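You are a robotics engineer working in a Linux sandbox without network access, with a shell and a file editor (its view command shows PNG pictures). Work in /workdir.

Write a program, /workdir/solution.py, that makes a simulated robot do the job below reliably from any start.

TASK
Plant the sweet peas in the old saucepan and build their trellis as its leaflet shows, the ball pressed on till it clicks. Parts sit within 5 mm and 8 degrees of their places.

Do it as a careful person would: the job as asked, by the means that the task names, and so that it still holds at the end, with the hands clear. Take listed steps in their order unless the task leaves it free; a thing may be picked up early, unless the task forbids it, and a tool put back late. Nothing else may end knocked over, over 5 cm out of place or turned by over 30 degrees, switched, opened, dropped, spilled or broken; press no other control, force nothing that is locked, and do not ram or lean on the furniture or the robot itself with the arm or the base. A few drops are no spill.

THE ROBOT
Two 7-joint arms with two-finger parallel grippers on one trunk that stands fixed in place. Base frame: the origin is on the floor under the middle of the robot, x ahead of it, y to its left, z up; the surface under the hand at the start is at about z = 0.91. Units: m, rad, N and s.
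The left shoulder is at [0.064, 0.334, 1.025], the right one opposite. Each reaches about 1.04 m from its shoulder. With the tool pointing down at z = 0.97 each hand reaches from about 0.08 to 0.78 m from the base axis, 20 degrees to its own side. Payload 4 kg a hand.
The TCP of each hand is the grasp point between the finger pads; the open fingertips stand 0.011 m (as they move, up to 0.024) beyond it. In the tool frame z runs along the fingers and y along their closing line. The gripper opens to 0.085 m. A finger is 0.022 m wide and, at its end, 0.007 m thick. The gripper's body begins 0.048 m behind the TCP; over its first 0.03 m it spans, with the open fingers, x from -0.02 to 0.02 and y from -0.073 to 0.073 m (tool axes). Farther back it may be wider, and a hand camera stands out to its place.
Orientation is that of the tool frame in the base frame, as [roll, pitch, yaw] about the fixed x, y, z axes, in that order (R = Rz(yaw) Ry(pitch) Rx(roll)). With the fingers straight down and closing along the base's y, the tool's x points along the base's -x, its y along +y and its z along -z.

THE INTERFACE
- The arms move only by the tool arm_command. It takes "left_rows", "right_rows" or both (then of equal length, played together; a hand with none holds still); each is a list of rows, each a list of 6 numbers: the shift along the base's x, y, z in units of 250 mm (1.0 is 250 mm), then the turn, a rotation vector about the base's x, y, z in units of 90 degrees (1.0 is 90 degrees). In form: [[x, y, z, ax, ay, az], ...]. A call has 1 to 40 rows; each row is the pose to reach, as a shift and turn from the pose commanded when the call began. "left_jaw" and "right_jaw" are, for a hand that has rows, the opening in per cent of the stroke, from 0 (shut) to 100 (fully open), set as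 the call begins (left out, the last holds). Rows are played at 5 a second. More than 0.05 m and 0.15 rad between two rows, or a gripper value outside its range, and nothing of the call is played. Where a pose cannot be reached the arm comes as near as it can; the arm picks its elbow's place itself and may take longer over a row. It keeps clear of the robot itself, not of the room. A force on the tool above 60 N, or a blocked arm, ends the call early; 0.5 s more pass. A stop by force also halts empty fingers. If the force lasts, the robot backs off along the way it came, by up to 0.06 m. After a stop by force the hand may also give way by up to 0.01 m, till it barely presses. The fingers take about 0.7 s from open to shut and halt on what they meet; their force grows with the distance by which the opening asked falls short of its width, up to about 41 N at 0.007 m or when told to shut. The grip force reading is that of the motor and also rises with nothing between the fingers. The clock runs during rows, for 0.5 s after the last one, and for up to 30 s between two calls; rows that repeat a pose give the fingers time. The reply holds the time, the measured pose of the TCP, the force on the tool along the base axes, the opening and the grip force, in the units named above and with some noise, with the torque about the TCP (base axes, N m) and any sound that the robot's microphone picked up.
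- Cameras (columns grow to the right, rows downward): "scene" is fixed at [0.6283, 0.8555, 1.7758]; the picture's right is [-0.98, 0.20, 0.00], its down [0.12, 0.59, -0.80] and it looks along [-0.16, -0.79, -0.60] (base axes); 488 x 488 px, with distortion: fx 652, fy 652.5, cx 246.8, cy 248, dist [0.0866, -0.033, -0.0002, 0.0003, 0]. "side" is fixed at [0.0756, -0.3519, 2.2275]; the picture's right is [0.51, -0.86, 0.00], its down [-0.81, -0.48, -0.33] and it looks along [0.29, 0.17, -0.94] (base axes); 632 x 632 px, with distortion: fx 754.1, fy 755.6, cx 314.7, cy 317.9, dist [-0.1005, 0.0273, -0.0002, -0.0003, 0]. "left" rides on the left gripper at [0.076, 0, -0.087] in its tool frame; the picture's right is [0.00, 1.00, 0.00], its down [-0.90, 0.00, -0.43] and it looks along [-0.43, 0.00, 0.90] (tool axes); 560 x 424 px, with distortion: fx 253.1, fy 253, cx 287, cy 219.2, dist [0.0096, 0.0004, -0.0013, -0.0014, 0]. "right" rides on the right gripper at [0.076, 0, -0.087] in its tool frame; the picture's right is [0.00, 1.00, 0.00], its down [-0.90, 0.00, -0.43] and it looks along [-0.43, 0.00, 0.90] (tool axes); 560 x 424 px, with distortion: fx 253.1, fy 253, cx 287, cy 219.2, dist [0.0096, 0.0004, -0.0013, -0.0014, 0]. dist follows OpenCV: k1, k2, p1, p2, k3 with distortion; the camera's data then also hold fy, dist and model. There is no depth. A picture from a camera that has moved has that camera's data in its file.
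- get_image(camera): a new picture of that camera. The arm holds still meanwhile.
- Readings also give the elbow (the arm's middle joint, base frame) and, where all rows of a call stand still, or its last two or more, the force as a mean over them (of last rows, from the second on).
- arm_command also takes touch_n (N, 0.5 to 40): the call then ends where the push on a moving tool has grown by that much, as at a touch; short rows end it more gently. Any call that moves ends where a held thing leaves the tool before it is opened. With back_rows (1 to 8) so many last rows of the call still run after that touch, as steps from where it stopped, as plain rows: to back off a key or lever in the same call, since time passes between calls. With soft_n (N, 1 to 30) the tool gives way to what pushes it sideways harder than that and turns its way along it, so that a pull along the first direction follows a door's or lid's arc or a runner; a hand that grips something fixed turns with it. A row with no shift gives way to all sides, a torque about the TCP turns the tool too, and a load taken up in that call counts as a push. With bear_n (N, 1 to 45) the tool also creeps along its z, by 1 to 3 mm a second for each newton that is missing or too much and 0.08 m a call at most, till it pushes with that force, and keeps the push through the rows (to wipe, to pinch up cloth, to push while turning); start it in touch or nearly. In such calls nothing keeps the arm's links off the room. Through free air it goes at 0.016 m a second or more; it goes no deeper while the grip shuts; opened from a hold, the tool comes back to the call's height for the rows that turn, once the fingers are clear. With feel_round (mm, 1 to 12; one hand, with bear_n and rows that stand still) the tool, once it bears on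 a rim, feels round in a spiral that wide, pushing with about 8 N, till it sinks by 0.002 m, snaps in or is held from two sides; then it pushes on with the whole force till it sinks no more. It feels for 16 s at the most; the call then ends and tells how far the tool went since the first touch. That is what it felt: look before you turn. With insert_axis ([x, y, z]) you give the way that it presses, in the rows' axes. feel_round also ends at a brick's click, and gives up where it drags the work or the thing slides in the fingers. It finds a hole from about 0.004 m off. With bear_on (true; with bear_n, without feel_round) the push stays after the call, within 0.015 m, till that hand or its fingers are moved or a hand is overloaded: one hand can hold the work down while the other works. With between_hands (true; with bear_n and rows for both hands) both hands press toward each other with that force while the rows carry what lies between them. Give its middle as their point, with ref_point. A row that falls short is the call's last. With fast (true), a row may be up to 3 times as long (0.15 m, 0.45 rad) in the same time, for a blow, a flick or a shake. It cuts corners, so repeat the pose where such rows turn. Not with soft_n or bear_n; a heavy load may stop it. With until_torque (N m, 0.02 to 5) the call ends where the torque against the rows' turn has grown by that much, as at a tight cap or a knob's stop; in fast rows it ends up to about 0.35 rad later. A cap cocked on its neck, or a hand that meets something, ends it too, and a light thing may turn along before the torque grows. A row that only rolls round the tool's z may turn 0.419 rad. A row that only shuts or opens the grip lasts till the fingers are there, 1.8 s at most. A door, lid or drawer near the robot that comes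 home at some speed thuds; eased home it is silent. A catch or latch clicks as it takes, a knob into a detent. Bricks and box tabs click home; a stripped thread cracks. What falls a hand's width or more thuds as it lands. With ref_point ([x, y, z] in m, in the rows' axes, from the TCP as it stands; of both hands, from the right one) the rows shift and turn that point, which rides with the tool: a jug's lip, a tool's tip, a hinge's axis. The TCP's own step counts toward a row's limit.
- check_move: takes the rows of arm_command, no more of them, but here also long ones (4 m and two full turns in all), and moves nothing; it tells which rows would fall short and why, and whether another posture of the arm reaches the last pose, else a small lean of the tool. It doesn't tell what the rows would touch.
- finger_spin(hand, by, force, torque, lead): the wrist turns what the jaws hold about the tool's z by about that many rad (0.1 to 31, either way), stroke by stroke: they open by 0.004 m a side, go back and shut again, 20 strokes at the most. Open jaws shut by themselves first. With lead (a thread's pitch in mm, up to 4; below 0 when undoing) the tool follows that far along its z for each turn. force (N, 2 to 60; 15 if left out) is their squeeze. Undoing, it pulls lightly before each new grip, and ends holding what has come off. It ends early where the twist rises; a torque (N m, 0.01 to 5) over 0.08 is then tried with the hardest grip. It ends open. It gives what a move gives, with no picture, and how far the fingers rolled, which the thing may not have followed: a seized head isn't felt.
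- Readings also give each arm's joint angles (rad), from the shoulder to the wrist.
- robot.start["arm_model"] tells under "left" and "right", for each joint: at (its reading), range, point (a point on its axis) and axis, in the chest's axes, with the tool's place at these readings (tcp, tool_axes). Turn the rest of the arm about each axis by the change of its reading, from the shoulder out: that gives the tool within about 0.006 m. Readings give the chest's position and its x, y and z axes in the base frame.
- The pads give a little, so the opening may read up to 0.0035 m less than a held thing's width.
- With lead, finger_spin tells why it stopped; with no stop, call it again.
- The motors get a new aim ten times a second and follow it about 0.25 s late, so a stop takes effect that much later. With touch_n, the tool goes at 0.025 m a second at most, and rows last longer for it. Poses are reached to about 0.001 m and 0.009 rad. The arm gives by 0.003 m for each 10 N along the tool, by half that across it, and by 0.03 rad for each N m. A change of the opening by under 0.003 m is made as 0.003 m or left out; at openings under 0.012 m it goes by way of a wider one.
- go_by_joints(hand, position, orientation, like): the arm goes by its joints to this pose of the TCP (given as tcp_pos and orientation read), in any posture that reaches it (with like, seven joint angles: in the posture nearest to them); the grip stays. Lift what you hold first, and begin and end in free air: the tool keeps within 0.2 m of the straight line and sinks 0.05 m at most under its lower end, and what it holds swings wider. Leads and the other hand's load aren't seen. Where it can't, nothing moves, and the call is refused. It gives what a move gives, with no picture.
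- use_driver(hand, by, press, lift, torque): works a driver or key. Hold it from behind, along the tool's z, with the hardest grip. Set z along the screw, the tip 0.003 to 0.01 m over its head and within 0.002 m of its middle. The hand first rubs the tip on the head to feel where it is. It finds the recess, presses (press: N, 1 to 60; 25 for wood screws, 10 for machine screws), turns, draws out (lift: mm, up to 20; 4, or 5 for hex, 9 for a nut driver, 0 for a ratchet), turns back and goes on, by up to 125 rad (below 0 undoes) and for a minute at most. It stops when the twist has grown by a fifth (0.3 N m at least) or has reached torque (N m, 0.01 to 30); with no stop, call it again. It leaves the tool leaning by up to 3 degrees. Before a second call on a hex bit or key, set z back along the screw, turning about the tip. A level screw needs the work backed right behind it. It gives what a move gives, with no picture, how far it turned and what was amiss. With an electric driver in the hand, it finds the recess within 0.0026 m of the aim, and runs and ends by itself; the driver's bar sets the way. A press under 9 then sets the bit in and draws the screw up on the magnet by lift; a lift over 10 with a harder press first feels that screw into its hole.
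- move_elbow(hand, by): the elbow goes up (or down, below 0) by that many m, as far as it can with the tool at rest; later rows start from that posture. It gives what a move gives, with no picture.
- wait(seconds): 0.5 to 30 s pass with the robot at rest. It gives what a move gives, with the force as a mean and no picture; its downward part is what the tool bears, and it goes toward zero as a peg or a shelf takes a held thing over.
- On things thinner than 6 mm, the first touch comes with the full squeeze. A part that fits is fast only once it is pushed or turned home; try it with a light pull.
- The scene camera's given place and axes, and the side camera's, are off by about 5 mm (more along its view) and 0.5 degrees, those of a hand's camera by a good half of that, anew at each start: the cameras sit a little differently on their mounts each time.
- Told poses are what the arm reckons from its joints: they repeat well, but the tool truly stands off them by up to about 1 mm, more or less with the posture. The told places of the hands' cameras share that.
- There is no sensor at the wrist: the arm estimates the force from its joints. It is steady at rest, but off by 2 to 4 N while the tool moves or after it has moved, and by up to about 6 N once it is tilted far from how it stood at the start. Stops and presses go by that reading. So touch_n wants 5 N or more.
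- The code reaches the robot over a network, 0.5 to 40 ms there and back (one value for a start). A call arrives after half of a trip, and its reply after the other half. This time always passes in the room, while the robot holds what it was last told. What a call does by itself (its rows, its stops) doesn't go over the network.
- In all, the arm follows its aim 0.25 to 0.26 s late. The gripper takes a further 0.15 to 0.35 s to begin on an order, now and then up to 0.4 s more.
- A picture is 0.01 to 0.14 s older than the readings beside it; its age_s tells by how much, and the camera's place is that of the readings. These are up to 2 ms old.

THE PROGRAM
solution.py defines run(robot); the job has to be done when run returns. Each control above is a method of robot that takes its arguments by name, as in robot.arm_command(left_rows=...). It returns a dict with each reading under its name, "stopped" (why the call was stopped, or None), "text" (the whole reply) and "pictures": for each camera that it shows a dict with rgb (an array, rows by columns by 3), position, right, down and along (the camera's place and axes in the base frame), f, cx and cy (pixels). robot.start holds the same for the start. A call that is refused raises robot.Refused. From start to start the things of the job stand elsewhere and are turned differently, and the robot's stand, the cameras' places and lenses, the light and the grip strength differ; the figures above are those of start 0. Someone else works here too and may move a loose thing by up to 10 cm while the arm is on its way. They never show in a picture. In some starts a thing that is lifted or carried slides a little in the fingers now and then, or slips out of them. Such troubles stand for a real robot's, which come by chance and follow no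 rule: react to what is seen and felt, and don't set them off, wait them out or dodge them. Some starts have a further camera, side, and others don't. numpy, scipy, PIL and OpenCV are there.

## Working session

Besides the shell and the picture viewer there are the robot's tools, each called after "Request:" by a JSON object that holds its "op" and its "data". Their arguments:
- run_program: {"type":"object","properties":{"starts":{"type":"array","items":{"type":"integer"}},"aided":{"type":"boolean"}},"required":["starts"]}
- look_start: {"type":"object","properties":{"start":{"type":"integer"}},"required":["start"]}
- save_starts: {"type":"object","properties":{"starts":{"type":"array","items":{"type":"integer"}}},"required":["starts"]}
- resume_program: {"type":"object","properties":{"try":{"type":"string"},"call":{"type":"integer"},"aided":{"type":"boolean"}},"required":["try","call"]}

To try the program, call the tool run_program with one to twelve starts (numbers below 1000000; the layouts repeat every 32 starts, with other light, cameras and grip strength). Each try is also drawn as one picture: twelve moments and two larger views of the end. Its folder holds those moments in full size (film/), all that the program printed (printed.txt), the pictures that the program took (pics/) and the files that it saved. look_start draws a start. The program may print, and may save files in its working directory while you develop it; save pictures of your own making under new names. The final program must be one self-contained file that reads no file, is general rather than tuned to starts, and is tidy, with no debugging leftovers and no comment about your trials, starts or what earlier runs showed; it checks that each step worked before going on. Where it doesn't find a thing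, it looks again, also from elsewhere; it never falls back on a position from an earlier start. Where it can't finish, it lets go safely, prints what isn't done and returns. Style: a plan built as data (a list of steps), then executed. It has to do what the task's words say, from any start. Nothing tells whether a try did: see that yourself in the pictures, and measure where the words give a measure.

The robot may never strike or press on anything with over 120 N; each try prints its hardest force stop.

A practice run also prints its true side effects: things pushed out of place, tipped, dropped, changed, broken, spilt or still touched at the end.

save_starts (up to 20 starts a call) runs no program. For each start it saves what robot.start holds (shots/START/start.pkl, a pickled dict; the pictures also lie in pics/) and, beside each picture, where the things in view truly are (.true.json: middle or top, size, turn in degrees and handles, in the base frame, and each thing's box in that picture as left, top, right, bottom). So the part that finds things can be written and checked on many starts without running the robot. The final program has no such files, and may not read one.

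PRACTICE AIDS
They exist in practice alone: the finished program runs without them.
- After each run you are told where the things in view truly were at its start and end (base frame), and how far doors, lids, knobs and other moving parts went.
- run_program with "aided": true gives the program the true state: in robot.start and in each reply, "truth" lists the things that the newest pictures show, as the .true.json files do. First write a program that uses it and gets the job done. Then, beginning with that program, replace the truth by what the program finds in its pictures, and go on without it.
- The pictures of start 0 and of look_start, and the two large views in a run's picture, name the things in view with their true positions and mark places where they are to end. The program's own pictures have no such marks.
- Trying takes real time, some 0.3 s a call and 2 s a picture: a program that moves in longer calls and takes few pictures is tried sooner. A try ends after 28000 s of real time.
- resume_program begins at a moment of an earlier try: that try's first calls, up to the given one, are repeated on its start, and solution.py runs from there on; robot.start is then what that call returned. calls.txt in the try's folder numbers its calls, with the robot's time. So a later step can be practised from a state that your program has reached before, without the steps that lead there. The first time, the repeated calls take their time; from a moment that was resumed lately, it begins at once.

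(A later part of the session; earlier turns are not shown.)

```bash
cd /workdir; cat src/h_eyes.py src/d_arm.py src/e_room.py
```

```text
# ---------------------------------------------------------------- finding things

TOP = ((0.2, 0.75), (-0.68, 0.3))        # the part of the table that is searched
# hand, the middle of what it looks at, and the camera's azimuth and elevation as seen from there
SURVEY = [("left", (0.45, 0.0), 170, 70), ("right", (0.45, -0.38), 170, 70),
          ("left", (0.58, -0.15), 90, 70), ("right", (0.58, -0.38), 110, 70),
          ("left", (0.36, -0.2), 90, 55), ("right", (0.4, -0.45), 130, 70),
          ("left", (0.55, -0.35), 70, 55), ("left", (0.5, 0.1), 120, 70)]
# the directions from which each camera looks at the pan to learn how it sits
CALIBRATION = {"left": [(180, 70), (120, 40), (75, 55), (200, 40)],
               "right": [(180, 70), (200, 40), (255, 55), (150, 45)]}


def near_to(azimuth, elevation):
    """A dislike of camera directions that grows with their distance from this one."""
    return lambda a, e: (abs((a - azimuth + 180) % 360 - 180) * np.cos(np.radians(elevation)) + abs(e - elevation)) / 10


def around(frame, reach):
    return [(max(low, middle - reach), min(high, middle + reach)) for middle, (low, high) in zip(frame[:2, 3], TOP)]


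def in_fingers(shape, frame, pads):
    """A guess for a part between two pads. The label's outline says little about its turn, so that is kept."""
    if shape is LABEL:
        return Guess(shape, frame, (0.004, 0.002, 0.004, 0.03, 0.08, 0.0005), pose(pads[:3, 3], frame[:3, :3]))
    return Guess(shape, frame, (0.004, 0.001, 0.004, 0.02, 0.08, 0.04), pads)


class Eyes:
    """Keeps the places of the things up to date."""

    def __init__(self, mover, room):
        self.mover, self.room = mover, room
        self.pan, self.rack = room.things[:2]

    def heed(self, views, *but):
        for view in views:
            view.heed([thing for thing in self.room.things
                       if thing.frame is not None and (thing not in but or thing.shape is PAN)])

    @staticmethod
    def resting(thing, frame, doubt=0.01):
        """A guess for a thing that rests on something level."""
        leaning = {CANE: 0.02, LABEL: 0.01, BALL: 0.15}.get(thing.shape, 0.002)
        turning = 0.03 if thing.shape is LABEL and frame[2, 2] > 0.9 else 0.3
        looks = TOPPLED_SEEDLING if thing.shape is SEEDLING and frame[2, 2] < 0.9 else thing.looks
        return Guess(looks, frame, (doubt, doubt, 0.0001, leaning, leaning, turning))

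    def find(self, thing, views, area, fallen=False, ignore=(), least_score=0.25):
        """Search an area for a thing; tells whether it was found."""
        self.heed(views, thing, *ignore)
        if thing.shape is LABEL:       # the table's white front edge looks much like it
            area = np.maximum(area[0], self.room.back - TABLE_DEPTH + np.array([0.02, 0.05])), area[1]
        mark = np.vstack([corners for _, corners in thing.looks.pieces]).mean(0)
        twins = [place(t.frame, mark) for t in self.room.things
                 if t.shape is thing.shape and t is not thing and t.frame is not None]
        guesses = []
        for rest in thing.rests[:None if fallen else 1]:
            upright = rest[2, 2] > 0.9
            yaws = range(-60, 60, 5) if upright and thing.period in (120, 360) else \
                [0] if upright and not thing.period else range(0, 180 if upright else 360, 10)
            for score, frame in search(self.resting(thing, rest).shape, [rest], yaws, views, area):
                guess = self.resting(thing, frame)
                if score > least_score:
                    fit([guess], views)
                    taken = any(np.linalg.norm((place(guess.frame, mark) - twin)[:2]) < 0.025 for twin in twins)
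                    if guess.quality > 0.5 and not taken:
                        guesses.append((score * guess.share, guess.frame))
        if guesses:
            thing.frame = max(guesses, key=lambda guess: guess[0])[1]
            self.find_turn(thing, views, 0)
        return bool(guesses)

    @staticmethod
    def writing_lead(frame, views):
        """How much more writing (dark between light margins) the upper half of a lying label bears than the lower."""
        heights = np.linspace(0.007, LABEL_LENGTH - 0.007, 40)
        face = [[(-0.0022, y, z) for z in heights] for y in (-0.0055, 0.0055, -0.0015, 0.0015)]
        lead, total = 0, 1
        for view in views:
            uv, depth = view.project(place(frame, face))
            white, shown = sample(view.colour("white"), uv), view.shows(uv, depth).min(0)
            weights = shown * shown[::-1] * (0.2 / depth.mean()) ** 2
            lead += (weights * (white[:2] - white[2:]).sum(0)) @ np.sign(heights - LABEL_LENGTH / 2)
            total += weights.sum() / 2
        return lead / total

    def find_turn(self, thing, views, margin):
        """Some things look much alike in other turns, so try those too; a new one has to win by a margin."""
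        if thing.shape is LABEL and thing.frame[2, 2] < 0.5 and self.writing_lead(thing.frame, views) < -margin:
            thing.frame = thing.frame @ pose(LABEL_LENGTH * Z) @ turn(X, 180)
        if thing.shape in (BLUE_HOOP, WHITE_HOOP, BALL):
            centre = pose(place(thing.frame, BALL_NECK * Z * (thing.shape is BALL)))
            guesses = [self.resting(thing, centre @ turn(Z, a) @ inverse(centre) @ thing.frame)
                       for a in np.linspace(0, thing.period or 360, 16, endpoint=False)]
            for guess in guesses:
                fit([guess], views, FINE)
            thing.frame = max(guesses, key=lambda guess: guess.share + margin * (guess is guesses[0])).frame

    @staticmethod
    def find_in_fingers(shape, pads, frame, views):
        """The best guess for a held part, which may have slid between the pads and turned about its own axis."""
        def merit(guess):
            """The farther a guess is from where the part was, the better it has to fit."""
            return guess.share - min(1.5 * shape.moves(frame, guess.frame), 0.15) - 0.01 * (guess is not still)

        def best_of(so_far, frames):
            guesses = [in_fingers(shape, candidate, pads) for candidate in frames]
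            for guess in guesses:
                fit([guess], views)
            return max([so_far] + [guess for guess in guesses if guess.quality > 0.45], key=merit)

        still = in_fingers(shape, frame, pads)
        fit([still], views, FINE)
        best = best_of(still, [shifted(frame, -depth * Z) for depth in (0, 0.006, 0.012, 0.018, 0.024)])
        if shape is not SEEDLING:
            best = best_of(best, search_fingers(shape, pads, frame, views))
        if shape in (BLUE_HOOP, WHITE_HOOP):
            best = best_of(best, [best.frame @ turn(Z, degrees) for degrees in (-24, -18, -12, -6, 6, 12, 18, 24)])
        return best

    def find_racked(self, thing, views, fallen):
        """Find a cane or the label in the rack; tells whether it is there."""
        if self.rack.frame is None or thing.shape not in (CANE, LABEL):
            return False
        self.heed(views, thing)
        self.rack.frame = self.rack.frame @ turn(Z, 180 * (self.rack.frame[0, 0] < 0))
        free = [slot for slot in RACK_SLOTS if all(t.slot is not slot for t in self.room.things)]
        guesses = [self.resting(thing, self.rack.frame @ slot, 0.004) for slot in free]
        for guess in guesses:
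            fit([guess], views)
        best = max(range(len(free)), key=lambda k: guesses[k].quality)
        if guesses[best].quality > (0.2 if len(free) == 1 and not fallen else 0.5):
            thing.frame, thing.slot = guesses[best].frame, free[best]
        return thing.slot is not None

    def confirm(self, thing, views, doubt=0.01):
        """Refine a thing's place if it is still about where it was. What stands in the rack counts as one thing."""
        racked = [t for t in self.room.things if t.slot is not None]
        if thing in racked or (thing is self.rack and racked):
            self.heed(views, *racked)
            shape = Shape(pieces_of((t.shape, t.slot) for t in racked))
            doubts = (doubt, doubt, 0.0001, 0.003, 0.003, 10 * doubt)
            guess = Guess(shape, self.rack.frame, doubts, pose(thing.frame[:3, 3]))
            thing = self.rack
        else:
            self.heed(views, thing)
            guess = self.resting(thing, thing.frame, doubt)
        fit([guess], views)
        if guess.quality > 0.4:
            self.move(thing, guess.frame)
            self.find_turn(thing, views, 0.08)
        return guess.quality > 0.4

    def move(self, thing, frame):
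        """Note a thing's new place; what stands in it goes along."""
        for part in self.room.things:
            if thing is self.rack and part.slot is not None:
                part.frame = frame @ part.slot
            if thing is self.pan and part.placed:
                part.frame = frame @ inverse(thing.frame) @ part.frame
        thing.frame = frame

    def look_round(self, things, views=(), least=0, fallen=False):
        """Look from one place after another till all these things are found."""
        views = list(views)
        for count, (hand, target, azimuth, elevation) in enumerate(SURVEY, 1):
            views += self.mover.watch(hand, (*target, TABLE + 0.05), 0.4, near_to(azimuth, elevation), self.room.things)
            if views and count >= least and all([self.spot(thing, views, TOP, fallen) for thing in things]):
                return views
            missing = [thing for thing in things if thing.frame is None]
            if self.rack in things and any(thing.shape in (CANE, LABEL) for thing in missing):
                for thing in things:
                    if thing.shape in (RACK, CANE, LABEL):
                        thing.frame = thing.slot = None
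        raise Trouble("not found: " + ", ".join(thing.name for thing in missing))

    def look_at(self, frame, distance, ignore, elevation=70):
        """A view of the table at this place, if a free hand can get there."""
        hand = HANDS[bool(frame[1, 3] < -0.12)]
        direction = near_to(170, elevation) if elevation > 60 else near_to(90, elevation)
        return self.mover.watch(hand, (*frame[:2, 3], TABLE + 0.04), distance, direction, ignore)

    def spot(self, thing, views, area, fallen):
        """Whether a thing's place is known, or can be told from these views."""
        return thing.frame is not None or self.find_racked(thing, views, fallen) \
            or (fallen or thing.shape is not LABEL) and self.find(thing, views, area, fallen)

    def find_again(self, thing, views, fallen=False):
        """Find a thing that is not where it was: near there first, then anywhere."""
        lost = [thing]
        if thing.slot is not None:
            lost = [self.rack] + [t for t in self.room.things if t.slot is not None]
        stood = lost[0].frame
        for hand in HANDS:
            if np.linalg.norm((self.mover.tool(hand) - stood)[:2, 3]) < 0.3:
                self.mover.rise(hand, TABLE + max(t.shape.high[2] for t in lost) + 0.08)
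        views = views + self.look_at(stood, 0.36, lost)
        if fallen:
            views += self.look_at(stood, 0.3, lost, 40)
        for t in lost:
            t.frame = t.slot = None
        if not all([self.spot(t, views, around(stood, 0.15), fallen) for t in lost]):
            views = self.look_round(lost, views, fallen=True)
        self.confirm(thing, views)

    def check_pan(self, hand):
        """Find the pan again with this hand's camera, as one thing with what stands in it."""
        pan, planted, views = self.pan, [thing for thing in self.room.things if thing.placed], []
        pieces = pieces_of((t.shape, inverse(pan.frame) @ t.frame) for t in planted if t.shape is not SEEDLING)
        whole = Thing(pan.name, Shape(pan.looks.pieces + pieces), pan.period, pan.rests)
        for azimuth in (90, 170, 130):
            views += self.mover.watch(hand, place(pan.frame, whole.shape.middle), 0.32,
                                      near_to(SIDES[hand] * azimuth, 50), planted)
            if len(views) > 1 and self.find(whole, views, around(pan.frame, 0.13), ignore=planted, least_score=0):
                return self.move(pan, whole.frame)
        raise Trouble("the saucepan is not found again")

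    def find_at(self, part, frames):
        """Find a part close to one of these poses, if need be with a look from elsewhere; tells whether it is there."""
        views = [self.mover.view(hand) for hand in HANDS]
        for azimuth in (150, 210, None):
            self.heed(views, part)
            guesses = [Guess(part.looks, frame, (0.003, 0.003, 0.004, 0.04, 0.04, 0.02)) for frame in frames]
            for guess in guesses:
                fit([guess], views)
            best = max(guesses, key=lambda guess: guess.share + 0.05 * (guess is guesses[0]))
            if best.quality > 0.45:
                part.frame = best.frame
                return True
            if azimuth:
                views += self.mover.watch(HANDS[azimuth > 180], place(frames[0], part.shape.middle), 0.26,
                                          near_to(azimuth, 40), [part])
        return False

    def find_missing(self, but):
        missing = [thing for thing in self.room.things if thing.frame is None and thing is not but]
        if missing:
            self.look_round(missing, fallen=True)

    def survey(self):
        """Find everything from above, then learn from close looks at the pan how the cameras sit."""
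        mover, room = self.mover, self.room
        views = [mover.view(hand) for hand in HANDS]
        with suppress(Trouble):
            room.measure(views)
        for hand in HANDS:
            mover.rise_clear(hand)
        views = self.look_round(room.things, views, least=2)
        room.floor = TABLE
        for hand, directions in CALIBRATION.items():
            for direction in directions:
                views += mover.watch(hand, place(self.pan.frame, FERRULES), 0.24, near_to(*direction))
        sharp = [thing for thing in room.things if thing.shape in (PAN, BLUE_HOOP, WHITE_HOOP, DOME)]
        self.heed(views, *sharp)
        mover.mounts = fit([self.resting(thing, thing.frame) for thing in sharp], views, calibrate=True)
        for view in views:
            view.frame = view.told @ mover.mounts[view.hand]
        room.measure(views)
        ball = next(thing for thing in room.things if thing.shape is BALL)
        views += self.look_at(ball.frame, 0.25, [ball])
        for thing in room.things:
            if thing.slot is None:
                self.confirm(thing, views)


# ---------------------------------------------------------------- the robot's body

def fingertip(width):
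    """How far the fingertips stand beyond the TCP at this opening."""
    return np.sqrt(0.0571 ** 2 - (width / 2 - 0.0049) ** 2) - 0.0325


def hand_spheres(width):
    """The gripper as spheres in the tool frame: x, y, z, radius, and the room that each should keep."""
    tip, half = fingertip(width), width / 2
    knuckle = (0.057 + 0.005 * min(width / 0.03, 1), -0.062 - 0.3 * width)
    bars = [((0, 0, -0.137), (0, 0, -0.26), 0.041), ((0, 0, -0.103), (0, 0, -0.117), 0.024),
            ((0, -0.024, -0.084), (0, 0.024, -0.084), 0.021), ((0, -0.008, -0.066), (0, 0.008, -0.066), 0.02),
            ((0.04, 0, -0.12), (0.081, 0, -0.099), 0.008)]
    bars += [(polar(0.026, a, -0.112), polar(0.026, a + 45, -0.112), 0.014) for a in range(0, 360, 45)]
    for side in (-1, 1):
        bars += [((x, side * (half + 0.0035), tip - 0.0035), (x, side * (half + 0.0035), tip - 0.034), 0.0036)
                 for x in (-0.0075, 0, 0.0075)]
        for x in (-0.006, 0.006):
            elbow = (x, side * (half + 0.024), tip - 0.051)
            bars += [((x, side * (half + 0.008), tip - 0.012), (x, side * (half + 0.008), tip - 0.045), 0.0062),
                     ((x, side * (half + 0.012), tip - 0.048), elbow, 0.008),
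                     (elbow, (x, side * knuckle[0], knuckle[1]), 0.0085),
                     ((2.1 * x, side * (half + 0.008), tip - 0.046), (2.1 * x, side * 0.013, -0.075), 0.007)]
        bars += [((0.081, side * 0.006, -0.099), (0.081, side * 0.006, -0.099), 0.018),
                 ((-0.045, side * 0.007, -0.094), (-0.045, side * 0.007, -0.11), 0.015),
                 ((0.064, side * 0.032, -0.154), (0.064, 0, -0.154), 0.019)]
    spheres = []
    for a, b, radius in bars:
        count = 1 + int(np.ceil(np.linalg.norm(np.subtract(a, b)) / (1.2 * radius)))
        spheres += [(*p, radius, 0.4 * radius - 0.0014 if radius < 0.015 else 0.005)
                    for p in np.linspace(a, b, count)]
    return np.array(spheres)


class Arm:
    """Kinematics of one arm, for many postures at a time."""
    # spheres between two joints: the joints, the share of the way, the radius and the room to keep
    LINKS = [(1, 3, k / 8, 0.056, 0.003 * k) for k in range(2, 8)] + [(3, 5, 0, 0.072, 0.025)] \
        + [(3, 5, k / 7, 0.052, 0.025 - 0.0025 * k) for k in range(1, 7)] + [(3, 5, 1, 0.062, 0.007)]

    def __init__(self, start, hand):
        model = start["arm_model"][hand]
        chest = pose(start["chest position"], np.array(start["chest axes"]).T)
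        self.zero = np.array(model["at"])
        self.low, self.high = np.array(model["range"]).T
        self.points = place(chest, model["point"])
        self.axes = unit(np.array(model["axis"]) @ chest[:3, :3].T)
        self.tool = chest @ pose(model["tcp"], Rotation.from_matrix(np.array(model["tool_axes"]).T).as_matrix())
        (tool,), (joints,), (axes,) = self.forward(np.zeros((1, 7)))
        self.signs = np.sign(axes.sum(1))
        self.upright = tool[:3, :3]
        self.shoulder = np.r_[joints[0, :2], joints[1, 2]]
        self.column = np.array([(*self.shoulder + z * Z, 0.06, 0.04) for z in np.arange(-0.2, 0.35, 0.1)])
        self.lengths = np.diff([joints[1, 2], joints[3, 2], joints[5, 2], tool[2, 3]])

    def forward(self, q):
        """Tool poses, joint places and joint axes."""
        frames = np.tile(np.eye(4), (len(q), 1, 1))
        joints, axes = np.empty((len(q), 7, 3)), np.empty((len(q), 7, 3))
        for i in range(7):
            rotation = frames[:, :3, :3]
            joints[:, i] = rotation @ self.points[i] + frames[:, :3, 3]
            axes[:, i] = rotation @ self.axes[i]
            frames[:, :3, :3] = rotation @ turns(self.axes[i], q[:, i] - self.zero[i])
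            frames[:, :3, 3] = joints[:, i] - frames[:, :3, :3] @ self.points[i]
        return frames @ self.tool, joints, axes

    def follow(self, q, goal, rounds=3):
        """The nearest postures that put the tool at a pose close by, and which of them get there."""
        for k in range(rounds + 1):
            tools, joints, axes = self.forward(q)
            d = goal[:3, :3] @ tools[:, :3, :3].transpose(0, 2, 1)
            miss = np.c_[goal[:3, 3] - tools[:, :3, 3], (d - d.transpose(0, 2, 1))[:, [2, 0, 1], [1, 2, 0]] / 2]
            if k == rounds:
                return q, np.abs(miss).max(1) < 0.002
            jacobian = np.concatenate([np.cross(axes, tools[:, None, :3, 3] - joints), axes], 2)
            square = jacobian.transpose(0, 2, 1) @ jacobian + 1e-5 * np.eye(6)
            q = q + (jacobian @ np.linalg.solve(square, miss[..., None]))[..., 0]

    def postures(self, goal):
        """Postures with the elbow up that reach a pose."""
        upper, fore, hand = self.lengths
        reach = goal[:3, 3] - hand * goal[:3, 2] - self.shoulder
        distance = np.linalg.norm(reach)
        if not 0.24 < distance < upper + fore - 0.004:
            return np.zeros((0, 7))
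        along = reach / distance
        up = unit(Z - along * along[2])
        part = (distance ** 2 + upper ** 2 - fore ** 2) / (2 * distance)
        swivel = turns(along, np.radians(np.arange(-72, 73, 9))) @ up
        elbow = part * along + np.sqrt(upper ** 2 - part ** 2) * swivel
        found = []
        for s2, s6 in product((1, -1), repeat=2):
            q1, q2 = np.arctan2(s2 * elbow[:, 1], s2 * elbow[:, 0]), s2 * np.arccos(elbow[:, 2] / upper)
            frames = turns(Z, q1) @ turns(Y, q2)
            forearm = np.einsum("nji,nj->ni", frames, unit(reach - elbow))
            q3, q4 = np.arctan2(forearm[:, 1], forearm[:, 0]), np.arccos(forearm[:, 2])
            m = (frames @ turns(Z, q3) @ turns(Y, q4)).transpose(0, 2, 1) @ goal[:3, :3] @ self.upright.T
            found.append(np.c_[q1, q2, q3, q4, np.arctan2(s6 * m[:, 1, 2], s6 * m[:, 0, 2]),
                               s6 * np.arccos(np.clip(m[:, 2, 2], -1, 1)),
                               np.arctan2(s6 * m[:, 2, 1], -s6 * m[:, 2, 0])] * self.signs)
        q, reached = self.follow(np.vstack(found), goal, 4)
        return q[reached & (self.slack(q) > 0.05)]

    def slack(self, q):
        """How far (rad) the postures are from a joint's end, or from a stretched elbow."""
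        return np.minimum(np.minimum(q - self.low, self.high - q).min(-1), q[..., 3] - 0.3)

    def link_spheres(self, joints):
        """Upper arm and forearm as spheres, like hand_spheres but in the base frame."""
        a, b, share, radius, room = (np.array(column) for column in zip(*self.LINKS))
        centres = joints[:, a] + share[:, None] * (joints[:, b] - joints[:, a])
        return np.dstack([centres, np.broadcast_to(np.c_[radius, room], (len(joints), len(a), 2))])

    def spheres(self, q, at_tool):
        tools, joints, _ = self.forward(q)
        return np.concatenate([self.link_spheres(joints), carry(tools, at_tool)], 1)


def carry(tools, spheres):
    """Spheres of the tool frame at each of these tool poses."""
    result = np.tile(spheres, (len(tools), 1, 1))
    result[..., :3] = spheres[:, :3] @ tools[:, :3, :3].transpose(0, 2, 1) + tools[:, None, :3, 3]
    return result


# ---------------------------------------------------------------- the room

FAR = 0.04                 # gaps wider than this count as this
TABLE_DEPTH = 0.415        # from the table's front edge to the leaflet
LEEWAYS = (0.0, 0.002, 0.004)
MAST = [(0, 0, z, 0.05, 0.02) for z in np.arange(0.8, 1.9, 0.06)]


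class Room:
    """What the arms have to keep off: the table, the wall, the leaflet's stand and the things."""

    def __init__(self):
        self.things = []
        self.floor = TABLE + CANE_LENGTH + 0.02      # cautious bounds, till the cameras have seen the table
        self.wall, self.back = -0.5, 0.62
        self.leeway = 0.0          # how much of the room to keep is given up where a part stands in a tight spot

    def measure(self, views):
        """Find where the dark table ends at the wall on the right and at the leaflet ahead."""
        def border(points):
            bright = seen = 0
            for view in views:
                uv = view.project(points)[0]
                free = sample(view.free, uv)
                bright, seen = bright + free * sample(view.colour("white"), uv), seen + free
            profile = np.array([np.median(b[s > 0.5] / s[s > 0.5]) if s.max() > 0.5 else np.nan
                                for b, s in zip(bright, seen)])
            windows = np.lib.stride_tricks.sliding_window_view(profile, 32)
            rise = np.nan_to_num(np.median(windows[:, 16:], 1) - windows[:, :16].mean(1))
            if rise.max() < 0.3:
                raise Trouble("the table's edges are not in sight")
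            first = np.argmax(rise > 0.9 * rise.max())
            window = np.nan_to_num(profile[first:first + 32], nan=np.nanmax(profile))
            steps = [window[k:k + 3].mean() - window[k - 3:k].mean() for k in range(12, 26)]
            return points[first + 11 + np.argmax(steps):, 0][:2].mean(0)

        ys, xs = np.meshgrid(np.arange(-0.35, -0.8, -0.002), np.arange(0.32, 0.6, 0.01), indexing="ij")
        self.wall = border(np.dstack([xs, ys, np.full(xs.shape, TABLE)]))[1]
        xs, ys = np.meshgrid(np.arange(0.5, 0.85, 0.002), np.arange(-0.25, 0.03, 0.01), indexing="ij")
        self.back = border(np.dstack([xs, ys, np.full(xs.shape, TABLE)]))[0] - 0.004

    def gaps(self, spheres, ignore=()):
        """The room to spare for each sphere of each set."""
        centres, need = spheres[..., :3], spheres[..., 3] + spheres[..., 4] - self.leeway
        x, y, z = np.moveaxis(centres, -1, 0)
        leaflet = np.maximum((self.back + 0.55 * (z - TABLE) - x) * 0.87, self.wall + 0.22 - y)
        table = np.maximum(z - self.floor, 0.19 - x)
        gaps = np.minimum(np.minimum.reduce([table, leaflet, y - self.wall, self.back + 0.2 - x]) - need, FAR)
        low, high = (centres - need[..., None]).min((0, 1)), (centres + need[..., None]).max((0, 1))
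        for thing in self.things:
            if thing in ignore or thing.frame is None:
                continue
            corners = place(thing.frame, block(thing.shape.low, thing.shape.high))
            first, last = corners.min(0) - FAR, corners.max(0) + FAR
            if (first < high).all() and (last > low).all():
                near = (z < last[2] + need) & (y > first[1] - need) & (y < last[1] + need) \
                    & (x > first[0] - need) & (x < last[0] + need)
                if near.any():
                    distance = thing.shape.tree.query(place(inverse(thing.frame), centres[near]),
                                                      distance_upper_bound=FAR + need[near].max())[0]
                    gaps[near] = np.minimum(gaps[near], distance - need[near])
        return gaps

    def gap(self, spheres, ignore=()):
        return self.gaps(spheres, ignore).min(-1)

    def in_sight(self, eye, points, spheres, ignore=()):
        """Which points nothing hides from an eye: neither a thing nor these spheres."""
        length = np.linalg.norm(eye - points, axis=1)
        along = np.minimum(np.arange(0.016, 0.3, 0.005), length[:, None])
        rays = points[:, None] + along[..., None] * unit(eye - points)[:, None]
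        clear = self.gap(np.dstack([rays, np.full((*along.shape, 2), (0.003, 0))]), ignore) > 0
        offsets = spheres[:, :3] - points[:, None]
        nearest = np.clip(np.einsum("nmk,nk->nm", offsets, unit(eye - points)), 0, length[:, None])
        passing = np.linalg.norm(offsets - nearest[..., None] * unit(eye - points)[:, None], axis=2)
        return clear & (passing > spheres[:, 3] + 0.002).all(1)


def apart(spheres, others):
    """The least room to spare between each set of spheres and some other spheres."""
    others = np.asarray(others)
    distance = cdist(spheres[..., :3].reshape(-1, 3), others[:, :3]) - others[:, 3] - others[:, 4]
    return (distance.min(1).reshape(spheres.shape[:-1]) - spheres[..., 3] - spheres[..., 4]).min(-1)
```

```bash
cd /workdir; cat src/f_mover.py
```

```text
# ---------------------------------------------------------------- moving

STROKE = 0.085
CAMERA = np.array([0.076, 0, -0.087])
LEVERS = np.array([0.7, 0.8, 0.55, 0.6, 0.3, 0.33, 0.12])    # how far each joint swings the hand, per rad
MARGIN = 0.01                                                # kept to spare on free paths
HAND_BULK = np.array([(0, 0, z, 0.046, 0.008) for z in (-0.12, -0.17, -0.22, -0.27)]
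                     + [(0, y, z, r, 0.008) for z, r in ((-0.065, 0.04), (-0.012, 0.034)) for y in (-0.036, 0.036)]
                     + [(0.072, 0, -0.1, 0.034, 0.008), (0.055, 0, -0.155, 0.052, 0.008)])
NO_LOAD = np.zeros((0, 5))


def other(hand):
    return HANDS[hand == "left"]


def travel(a, b):
    return np.linalg.norm((a - b) * (LEVERS + 0.2), axis=-1)


def load_spheres(shape, in_tool):
    points = place(in_tool, shape.sparse)
    return np.c_[points, np.full((len(points), 2), (0.004, 0.006))]


def along(tools, spacing):
    """Tool poses on the straight ways between these, no farther apart than the spacing."""
    result = [tools[0]]
    for a, b in zip(tools, tools[1:]):
        count = int(np.linalg.norm(difference(a, b) * (1, 1, 1, 0.2, 0.2, 0.2)) / spacing) + 1
        result += [between(a, b, (k + 1) / count) for k in range(count)]
    return np.array(result)


class Pathfinder:
    """Grows two trees of free ways in joint space till they meet, then straightens the path."""

    def __init__(self, arm, allowed, random):
        self.arm, self.allowed, self.random = arm, allowed, random

    @staticmethod
    def steps(a, b):
        return np.linspace(a, b, int(np.abs(b - a) @ LEVERS / 0.025) + 2)[1:]

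    def free(self, a, b):
        postures = self.steps(a, b)
        return all(self.allowed(postures[k::4]).all() for k in (1, 3, 0, 2) if k < len(postures))

    def extend(self, tree, aim, branch=None):
        """Grow a branch (the nearest, if none is given) toward an aim; returns it, or None if it is stuck."""
        branch = branch or tree[travel(np.array([b[-1] for b in tree]), aim).argmin()]
        postures = self.steps(branch[-1], aim)
        for first in range(0, len(postures), 6):
            good = self.allowed(postures[first:first + 6])
            if not good.all():
                postures = postures[:int(0.75 * (first + good.argmin()))]
                break
        if len(postures):
            tree.append(branch + [postures[-1]])
            return tree[-1]
        return None

    def sprout(self, end):
        """A tree that begins with the straight ways out of a tight spot."""
        tree, tool = [[end]], self.arm.forward(end[None])[0][0]
        for way in (Z, -tool[:3, 2], Z - tool[:3, 2], Z - X, Z + Y - X):
            branch = [end]
            for distance in (0.03, 0.07, 0.12, 0.18, 0.25):
                (aim,), (reached,) = self.arm.follow(branch[-1][None], shifted(tool, distance * unit(way)))
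                branch = reached and self.arm.slack(aim) > 0.04 and self.extend(tree, aim, branch)
                if not branch or (branch[-1] != aim).any():
                    break
        return tree

    def between(self, start, goal):
        if self.free(start, goal):
            return [start, goal]
        trees = [self.sprout(start), self.sprout(goal)]
        for attempt in range(500):
            tree, facing = trees[attempt % 2], trees[1 - attempt % 2]
            near = tree[self.random.integers(len(tree))][-1]
            near = near + self.random.random() ** 2 * (facing[0][0] - near)
            aim = near + self.random.normal(0, self.random.uniform(0.05, 0.3 + attempt / 500), 7) * (1 - LEVERS / 2)
            branch = self.extend(tree, np.clip(aim, self.arm.low + 0.06, self.arm.high - 0.06))
            answer = branch and self.extend(facing, branch[-1])
            if answer and (answer[-1] == branch[-1]).all():
                path = branch + answer[-2::-1]
                return self.straighten(path[::-1] if attempt % 2 else path)
        return None

    def straighten(self, path):
        for _ in range(3):
            short = [0]
            while short[-1] < len(path) - 1:
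                short.append(next(k for k in range(len(path) - 1, short[-1], -1)
                                  if k == short[-1] + 1 or self.free(path[short[-1]], path[k])))
            path = [path[k] for k in short]
            for k in range(1, len(path) - 1):
                legs = travel(np.array(path[k - 1:k + 1]), np.array(path[k:k + 2]))
                straight = path[k - 1] + legs[0] / legs.sum() * (path[k + 1] - path[k - 1])
                for share in [0.5, 0.25] + [0.7 * joint for joint in np.eye(7)]:
                    nearer = path[k] + share * (straight - path[k])
                    worthwhile = travel(nearer, path[k]) > 0.04
                    if worthwhile and self.free(path[k - 1], nearer) and self.free(nearer, path[k + 1]):
                        path[k] = nearer
        return path


class Mover:
    """The robot's readings, cameras and moves."""

    def __init__(self, robot, room):
        self.robot, self.room, self.readings = robot, room, robot.start
        self.arms = {hand: Arm(robot.start, hand) for hand in HANDS}
        self.mounts = {hand: np.eye(4) for hand in HANDS}
        self.loads = {hand: NO_LOAD for hand in HANDS}
        self.least_widths = {hand: 0.0 for hand in HANDS}
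        self.snapped = False
        self.random = np.random.default_rng(0)

    def tool(self, hand):
        rotation = Rotation.from_euler("xyz", self.readings[hand + "_orientation"]).as_matrix()
        return pose(self.readings[hand + "_tcp_pos"], rotation)

    def posture(self, hand):
        return np.array(self.readings[hand + "_joint angles"])

    def width(self, hand):
        return float(np.clip(self.readings[hand + "_width"], 0, STROKE))

    def body(self, hand):
        return self.arms[hand].spheres(self.posture(hand)[None], hand_spheres(self.width(hand)))[0]

    def bulk(self, hand, postures=None):
        """The arm as a few large spheres, now or in each of these postures."""
        postures = self.posture(hand)[None] if postures is None else postures
        return self.arms[hand].spheres(postures, np.vstack([HAND_BULK, self.loads[hand][::6] + (0, 0, 0, 0.01, 0)]))

    def view(self, hand):
        picture = self.robot.get_image(camera=hand)["pictures"][hand]
        return View(picture, hand, self.mounts[hand], np.vstack([self.body(h) for h in HANDS]))

    def take_load(self, hand, spheres):
        self.loads[hand] = spheres
        self.least_widths[hand] = self.width(hand) - 0.006 if len(spheres) else 0.0

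    def call(self, control, **arguments):
        """Use a control of the robot; returns why it was stopped, if it was."""
        try:
            self.readings = getattr(self.robot, control)(**arguments)
        except self.robot.Refused as refusal:
            raise NoRoom(f"the robot refused a move: {refusal}") from refusal
        self.snapped |= bool(re.search("heard:.*(snap|click)", self.readings["text"]))
        for hand in HANDS:
            if len(self.loads[hand]) and ("left the tool" in (self.readings["stopped"] or "")
                                          or self.width(hand) < self.least_widths[hand]):
                self.take_load(hand, NO_LOAD)
                raise Slipped(f"the part slipped out of the {hand} hand")
        return self.readings["stopped"]

    def jaw(self, hand, width):
        opening = float(np.clip(100 * width / STROKE, 0, 100))
        return self.call("arm_command", **{hand + "_rows": [[0.0] * 6], hand + "_jaw": opening})

    def line(self, hand, goal, speed=0.1, **options):
        """Move straight; returns why the move was stopped, if it was."""
        step = difference(self.tool(hand), goal)
        count = int(min(max(np.linalg.norm(step[:3]) / (0.2 * speed), np.linalg.norm(step[3:]) / 0.1), 39)) + 1
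        rows = np.outer(np.arange(1, count + 1) / count, step / np.repeat([0.25, np.pi / 2], 3))
        return self.call("arm_command", **{hand + "_rows": rows.tolist()}, **options)

    def feel(self, hand, goal, speed, force=6):
        """Go to a pose unless something bears against it, through a passing rub; returns the way that is left."""
        left = np.inf
        for _ in range(6):
            touched = self.line(hand, goal, speed, touch_n=force)
            left, before = np.linalg.norm(difference(self.tool(hand), goal)[:3]), left
            if not touched:
                return 0.0
            if left < 0.002 or left > before - 0.001:
                break
        return left

    def rise(self, hand, height):
        """Go straight up toward a height, as far as the arm and the room allow."""
        arm, start, posture = self.arms[hand], self.tool(hand), self.posture(hand)[None]
        at_tool = np.vstack([hand_spheres(self.width(hand)), self.loads[hand]])
        others, goal = np.vstack([self.bulk(other(hand))[0], MAST]), start

        def spare(q):
            return min(self.room.gap(arm.spheres(q, at_tool))[0], apart(self.bulk(hand, q), others)[0])

        least = min(spare(posture), 0) - 0.002
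        while goal[2, 3] < height:
            posture, (reached,) = arm.follow(posture, shifted(goal, 0.01 * Z))
            if not reached or arm.slack(posture) < 0.03 or spare(posture) < least:
                break
            goal = shifted(goal, 0.01 * Z)
        if goal is not start:
            self.line(hand, goal)

    def routes(self, hand, tools, margin=0.0):
        """Arm postures along straight moves through these tool poses: (postures, room to spare)."""
        arm = self.arms[hand]
        tools = along(tools, 0.04)
        route = arm.postures(tools[0])[:, None]
        if apart(carry(tools, HAND_BULK), arm.column[:4]).min() < margin:
            route = route[:0]
        for tool in tools[1:]:
            if len(route):
                q, reached = arm.follow(route[:, -1], tool)
                route = np.concatenate([route, q[:, None]], 1)[reached & (arm.slack(q) > 0.05)]
        if not len(route):
            return route, np.zeros(0)
        links = arm.link_spheres(arm.forward(route.reshape(-1, 7))[1])
        fixed = np.vstack([MAST, self.arms[other(hand)].column])
        spare = np.minimum(self.room.gap(links), apart(links, fixed)).reshape(route.shape[:2]).min(1)
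        ease = np.minimum(0.15 * arm.slack(route), 0.1 * np.abs(route[..., 5])).min(1)    # a straight wrist is unsteady
        return route[spare > margin], np.minimum(spare, ease)[spare > margin]

    def path(self, hand, goal):
        """Postures from here to a goal, with free and straight ways between them in joint space."""
        arm, load = self.arms[hand], self.loads[hand]
        at_tool = np.vstack([hand_spheres(self.width(hand)), load])
        others = np.vstack([self.bulk(other(hand))[0], MAST])

        def spare(postures):
            """Room to the things and the robot; the hand stays off the table, and a load low over it."""
            spheres, bulk = arm.spheres(postures, at_tool), self.bulk(hand, postures)
            robot = np.minimum(apart(bulk, others), apart(bulk[:, len(arm.LINKS):], arm.column[:4]))
            lowest = (spheres[..., 2] - spheres[..., 3])[:, len(arm.LINKS):].min(1)
            x, _, z = spheres[:, -len(load):, :3].mean(1).T
            return np.c_[self.room.gap(spheres), robot, lowest - TABLE - 0.07,
                         np.minimum(x - front, TABLE + 0.52 - z) if len(load) else np.ones(len(x))]

        def allowed(postures):
            """Near an end that is itself tight, less room is asked for."""
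            gained = widening * np.abs(postures[:, None] - ends) @ LEVERS
            return (spare(postures) > np.minimum((at_ends + gained[..., None]).min(1), MARGIN)).all(1)

        ends = np.array([self.posture(hand), goal])
        for widening, inset in ((0.06, 0.06), (0.02, 0.02), (0.008, -0.06)):
            front = self.room.back - TABLE_DEPTH + inset
            at_ends = spare(ends) - (0.002, 0.002, 0.01, 0.02)
            path = Pathfinder(arm, allowed, self.random).between(*ends)
            if path:
                return path
        return None

    def swing(self, hand, start, goal):
        """Go by the joints, in nearly straight pieces: round a long bend the robot would choose a way of its own."""
        postures, largest = np.linspace(start, goal, 5), np.abs(goal - start).max()
        if largest < 0.003:
            return
        tools = self.arms[hand].forward(postures)[0]
        straight = carry(between(tools[0], tools[-1], 0.5)[None], HAND_BULK)
        bend = np.linalg.norm(carry(tools[2:3], HAND_BULK) - straight, axis=2).max()
        if bend < 0.008 + max(self.room.gap(self.bulk(hand, postures)).min(), 0) / 2 and largest < 0.8:
            with warnings.catch_warnings():
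                warnings.filterwarnings("ignore", "Gimbal lock")
                orientation = Rotation.from_matrix(tools[-1, :3, :3]).as_euler("xyz").tolist()
            try:
                stopped = self.call("go_by_joints", hand=hand, position=tools[-1, :3, 3].tolist(),
                                    orientation=orientation, like=goal.tolist())
            except NoRoom:
                stopped = largest < 0.15 and self.line(hand, tools[-1])
            if stopped:
                raise Trouble(f"the {hand} arm was {stopped}")
            if largest < 0.15 or np.abs(difference(self.tool(hand), tools[-1])).max() < 0.03:
                return
        self.swing(hand, start, (start + goal) / 2)
        self.swing(hand, (start + goal) / 2, goal)

    def go(self, hand, route, may_ask=True, lookout=lambda: None):
        """Go to the first posture of a route, with a lookout before each leg; the other arm makes way for all of it."""
        sweep = np.vstack(self.bulk(hand, route))
        if apart(self.bulk(other(hand)), sweep) < MARGIN and may_ask:
            self.make_way(other(hand), sweep)
        path = self.path(hand, route[0])
        if path is None and may_ask:
            self.make_way(other(hand), np.vstack(self.bulk(hand, np.linspace(self.posture(hand), route[0], 6))))
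            path = self.path(hand, route[0])
        if path is None:
            raise NoRoom(f"no free way for the {hand} arm")
        for start, goal in zip(path, path[1:]):
            lookout()
            self.swing(hand, start, goal)

    def take_up(self, hand, options, sweep=NO_LOAD, may_ask=False):
        """Go to one of these (cost, tool pose), the cheapest with the way there counted in."""
        at_tool = np.vstack([hand_spheres(self.width(hand)), self.loads[hand]])
        others = np.vstack([MAST, sweep] + ([] if may_ask else [self.bulk(other(hand))[0]]))
        found, count = [], 0
        for cost, tool in options:
            if apart(carry(tool[None], HAND_BULK), others) > MARGIN \
                    and self.room.gap(carry(tool[None], at_tool)) > 1.5 * MARGIN:
                routes, spare = self.routes(hand, [tool], MARGIN)
                if len(routes):
                    clear = apart(self.bulk(hand, routes[:, 0]), others)
                    costs = cost + travel(routes[:, 0], self.posture(hand)) - 20 * np.minimum(spare, clear)
                    if clear.max() > 1.5 * MARGIN:
                        best = np.where(clear > 1.5 * MARGIN, costs, np.inf).argmin()
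                        found.append((costs[best], routes[best]))
                        count += 1
            if count == 40:
                break
        for _, route in sorted(found, key=lambda option: option[0])[:3]:
            try:
                return self.go(hand, route, may_ask)
            except NoRoom:
                continue
        raise NoRoom(f"no free place for the {hand} hand")

    def make_way(self, hand, sweep):
        side, here = SIDES[hand], self.tool(hand)
        tools = [shifted(pointing(azimuth, tilt, above), (x, side * y, z)) for x, y, z, azimuth, tilt, above
                 in product((0.24, 0.33), (0.2, 0.3, 0.4), np.arange(1.12, 1.7, 0.12), (-40, 0, 40), (15, 60), (0, 1))]
        tools += [shifted(here, (-x, side * y, z)) for x, y, z in product((0, 0.06, 0.12), repeat=3)]
        options = [(np.linalg.norm(difference(here, tool) * (2, 2, 2, 0.5, 0.5, 0.5)), tool) for tool in tools]
        options.sort(key=lambda option: option[0])
        try:
            self.take_up(hand, options, sweep + (0, 0, 0, 0.03, 0))
        except NoRoom:
            self.take_up(hand, options, sweep)

    def rise_clear(self, hand):
        """Lift a hand above all that may stand on the table, with a free choice of the arm's posture."""
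        tool = self.tool(hand)
        rises = [(x, SIDES[hand] * y, max(self.room.floor + 0.05 - tool[2, 3], 0))
                 for x, y in product((0, -0.03, 0.03), repeat=2)]
        self.take_up(hand, [(20 * np.hypot(*rise[:2]), shifted(tool @ turn(Y, -tilt), rise))
                            for rise, tilt in product(rises, (20, 35))], may_ask=True)

    def park(self, hand):
        """Take a hand well clear of everything."""
        things = [np.c_[place(t.frame, t.shape.sparse[::10]), np.full((len(t.shape.sparse[::10]), 2), (0.05, 0))]
                  for t in self.room.things if t.frame is not None]
        if things and apart(self.bulk(hand), np.vstack(things)) < 0:
            self.make_way(hand, np.vstack(things))

    def watch(self, hand, points, distance, dislike, ignore=()):
        """A list with a view of these points, by the other hand if this one is full; empty if it can't get there."""
        hand = other(hand) if len(self.loads[hand]) else hand
        try:
            self.aim_camera(hand, points, distance, dislike, ignore=ignore, may_ask=not len(self.loads[other(hand)]))
        except Slipped:
            raise
        except Trouble as trouble:
            print(f"One look is left out: {trouble}.")
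            return []
        return [self.view(hand)]

    def aim_camera(self, hand, points, distance, dislike, sweep=NO_LOAD, ignore=(), may_ask=False):
        """Turn a camera on these points from a direction that is little disliked and that nothing blocks."""
        points = np.reshape(points, (-1, 3))
        middle = (points.min(0) + points.max(0)) / 2
        blocking = self.bulk(other(hand))[0, :0 if may_ask else None] if sweep is NO_LOAD else self.body(other(hand))
        here = self.tool(hand)
        options = []
        for azimuth, elevation, farther in product(range(0, 360, 15), (10, 25, 40, 55, 70), (1, 1.3, 1.7)):
            toward = polar(np.cos(np.radians(elevation)), azimuth, np.sin(np.radians(elevation)))
            eye = middle + farther * distance * toward
            if np.linalg.norm(eye - self.arms[hand].shoulder) > 0.9 or dislike(azimuth, elevation) > 10:
                continue
            hidden = 1 - self.room.in_sight(eye, points, np.vstack([blocking, MAST]), ignore).mean()
            for roll in range(0, 360, 90):
                tool = pointing(azimuth + 180, 90 - elevation, False) @ turn(Z, roll) @ turn(Y, 10)
                tool = shifted(tool, eye - place(tool, CAMERA))
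                cost = dislike(azimuth, elevation) + 8 * hidden + 3 * (farther - 1)
                options.append((cost + 0.3 * np.linalg.norm(difference(here, tool)[3:]), tool))
        self.take_up(hand, sorted(options, key=lambda option: option[0]), sweep, may_ask)
```

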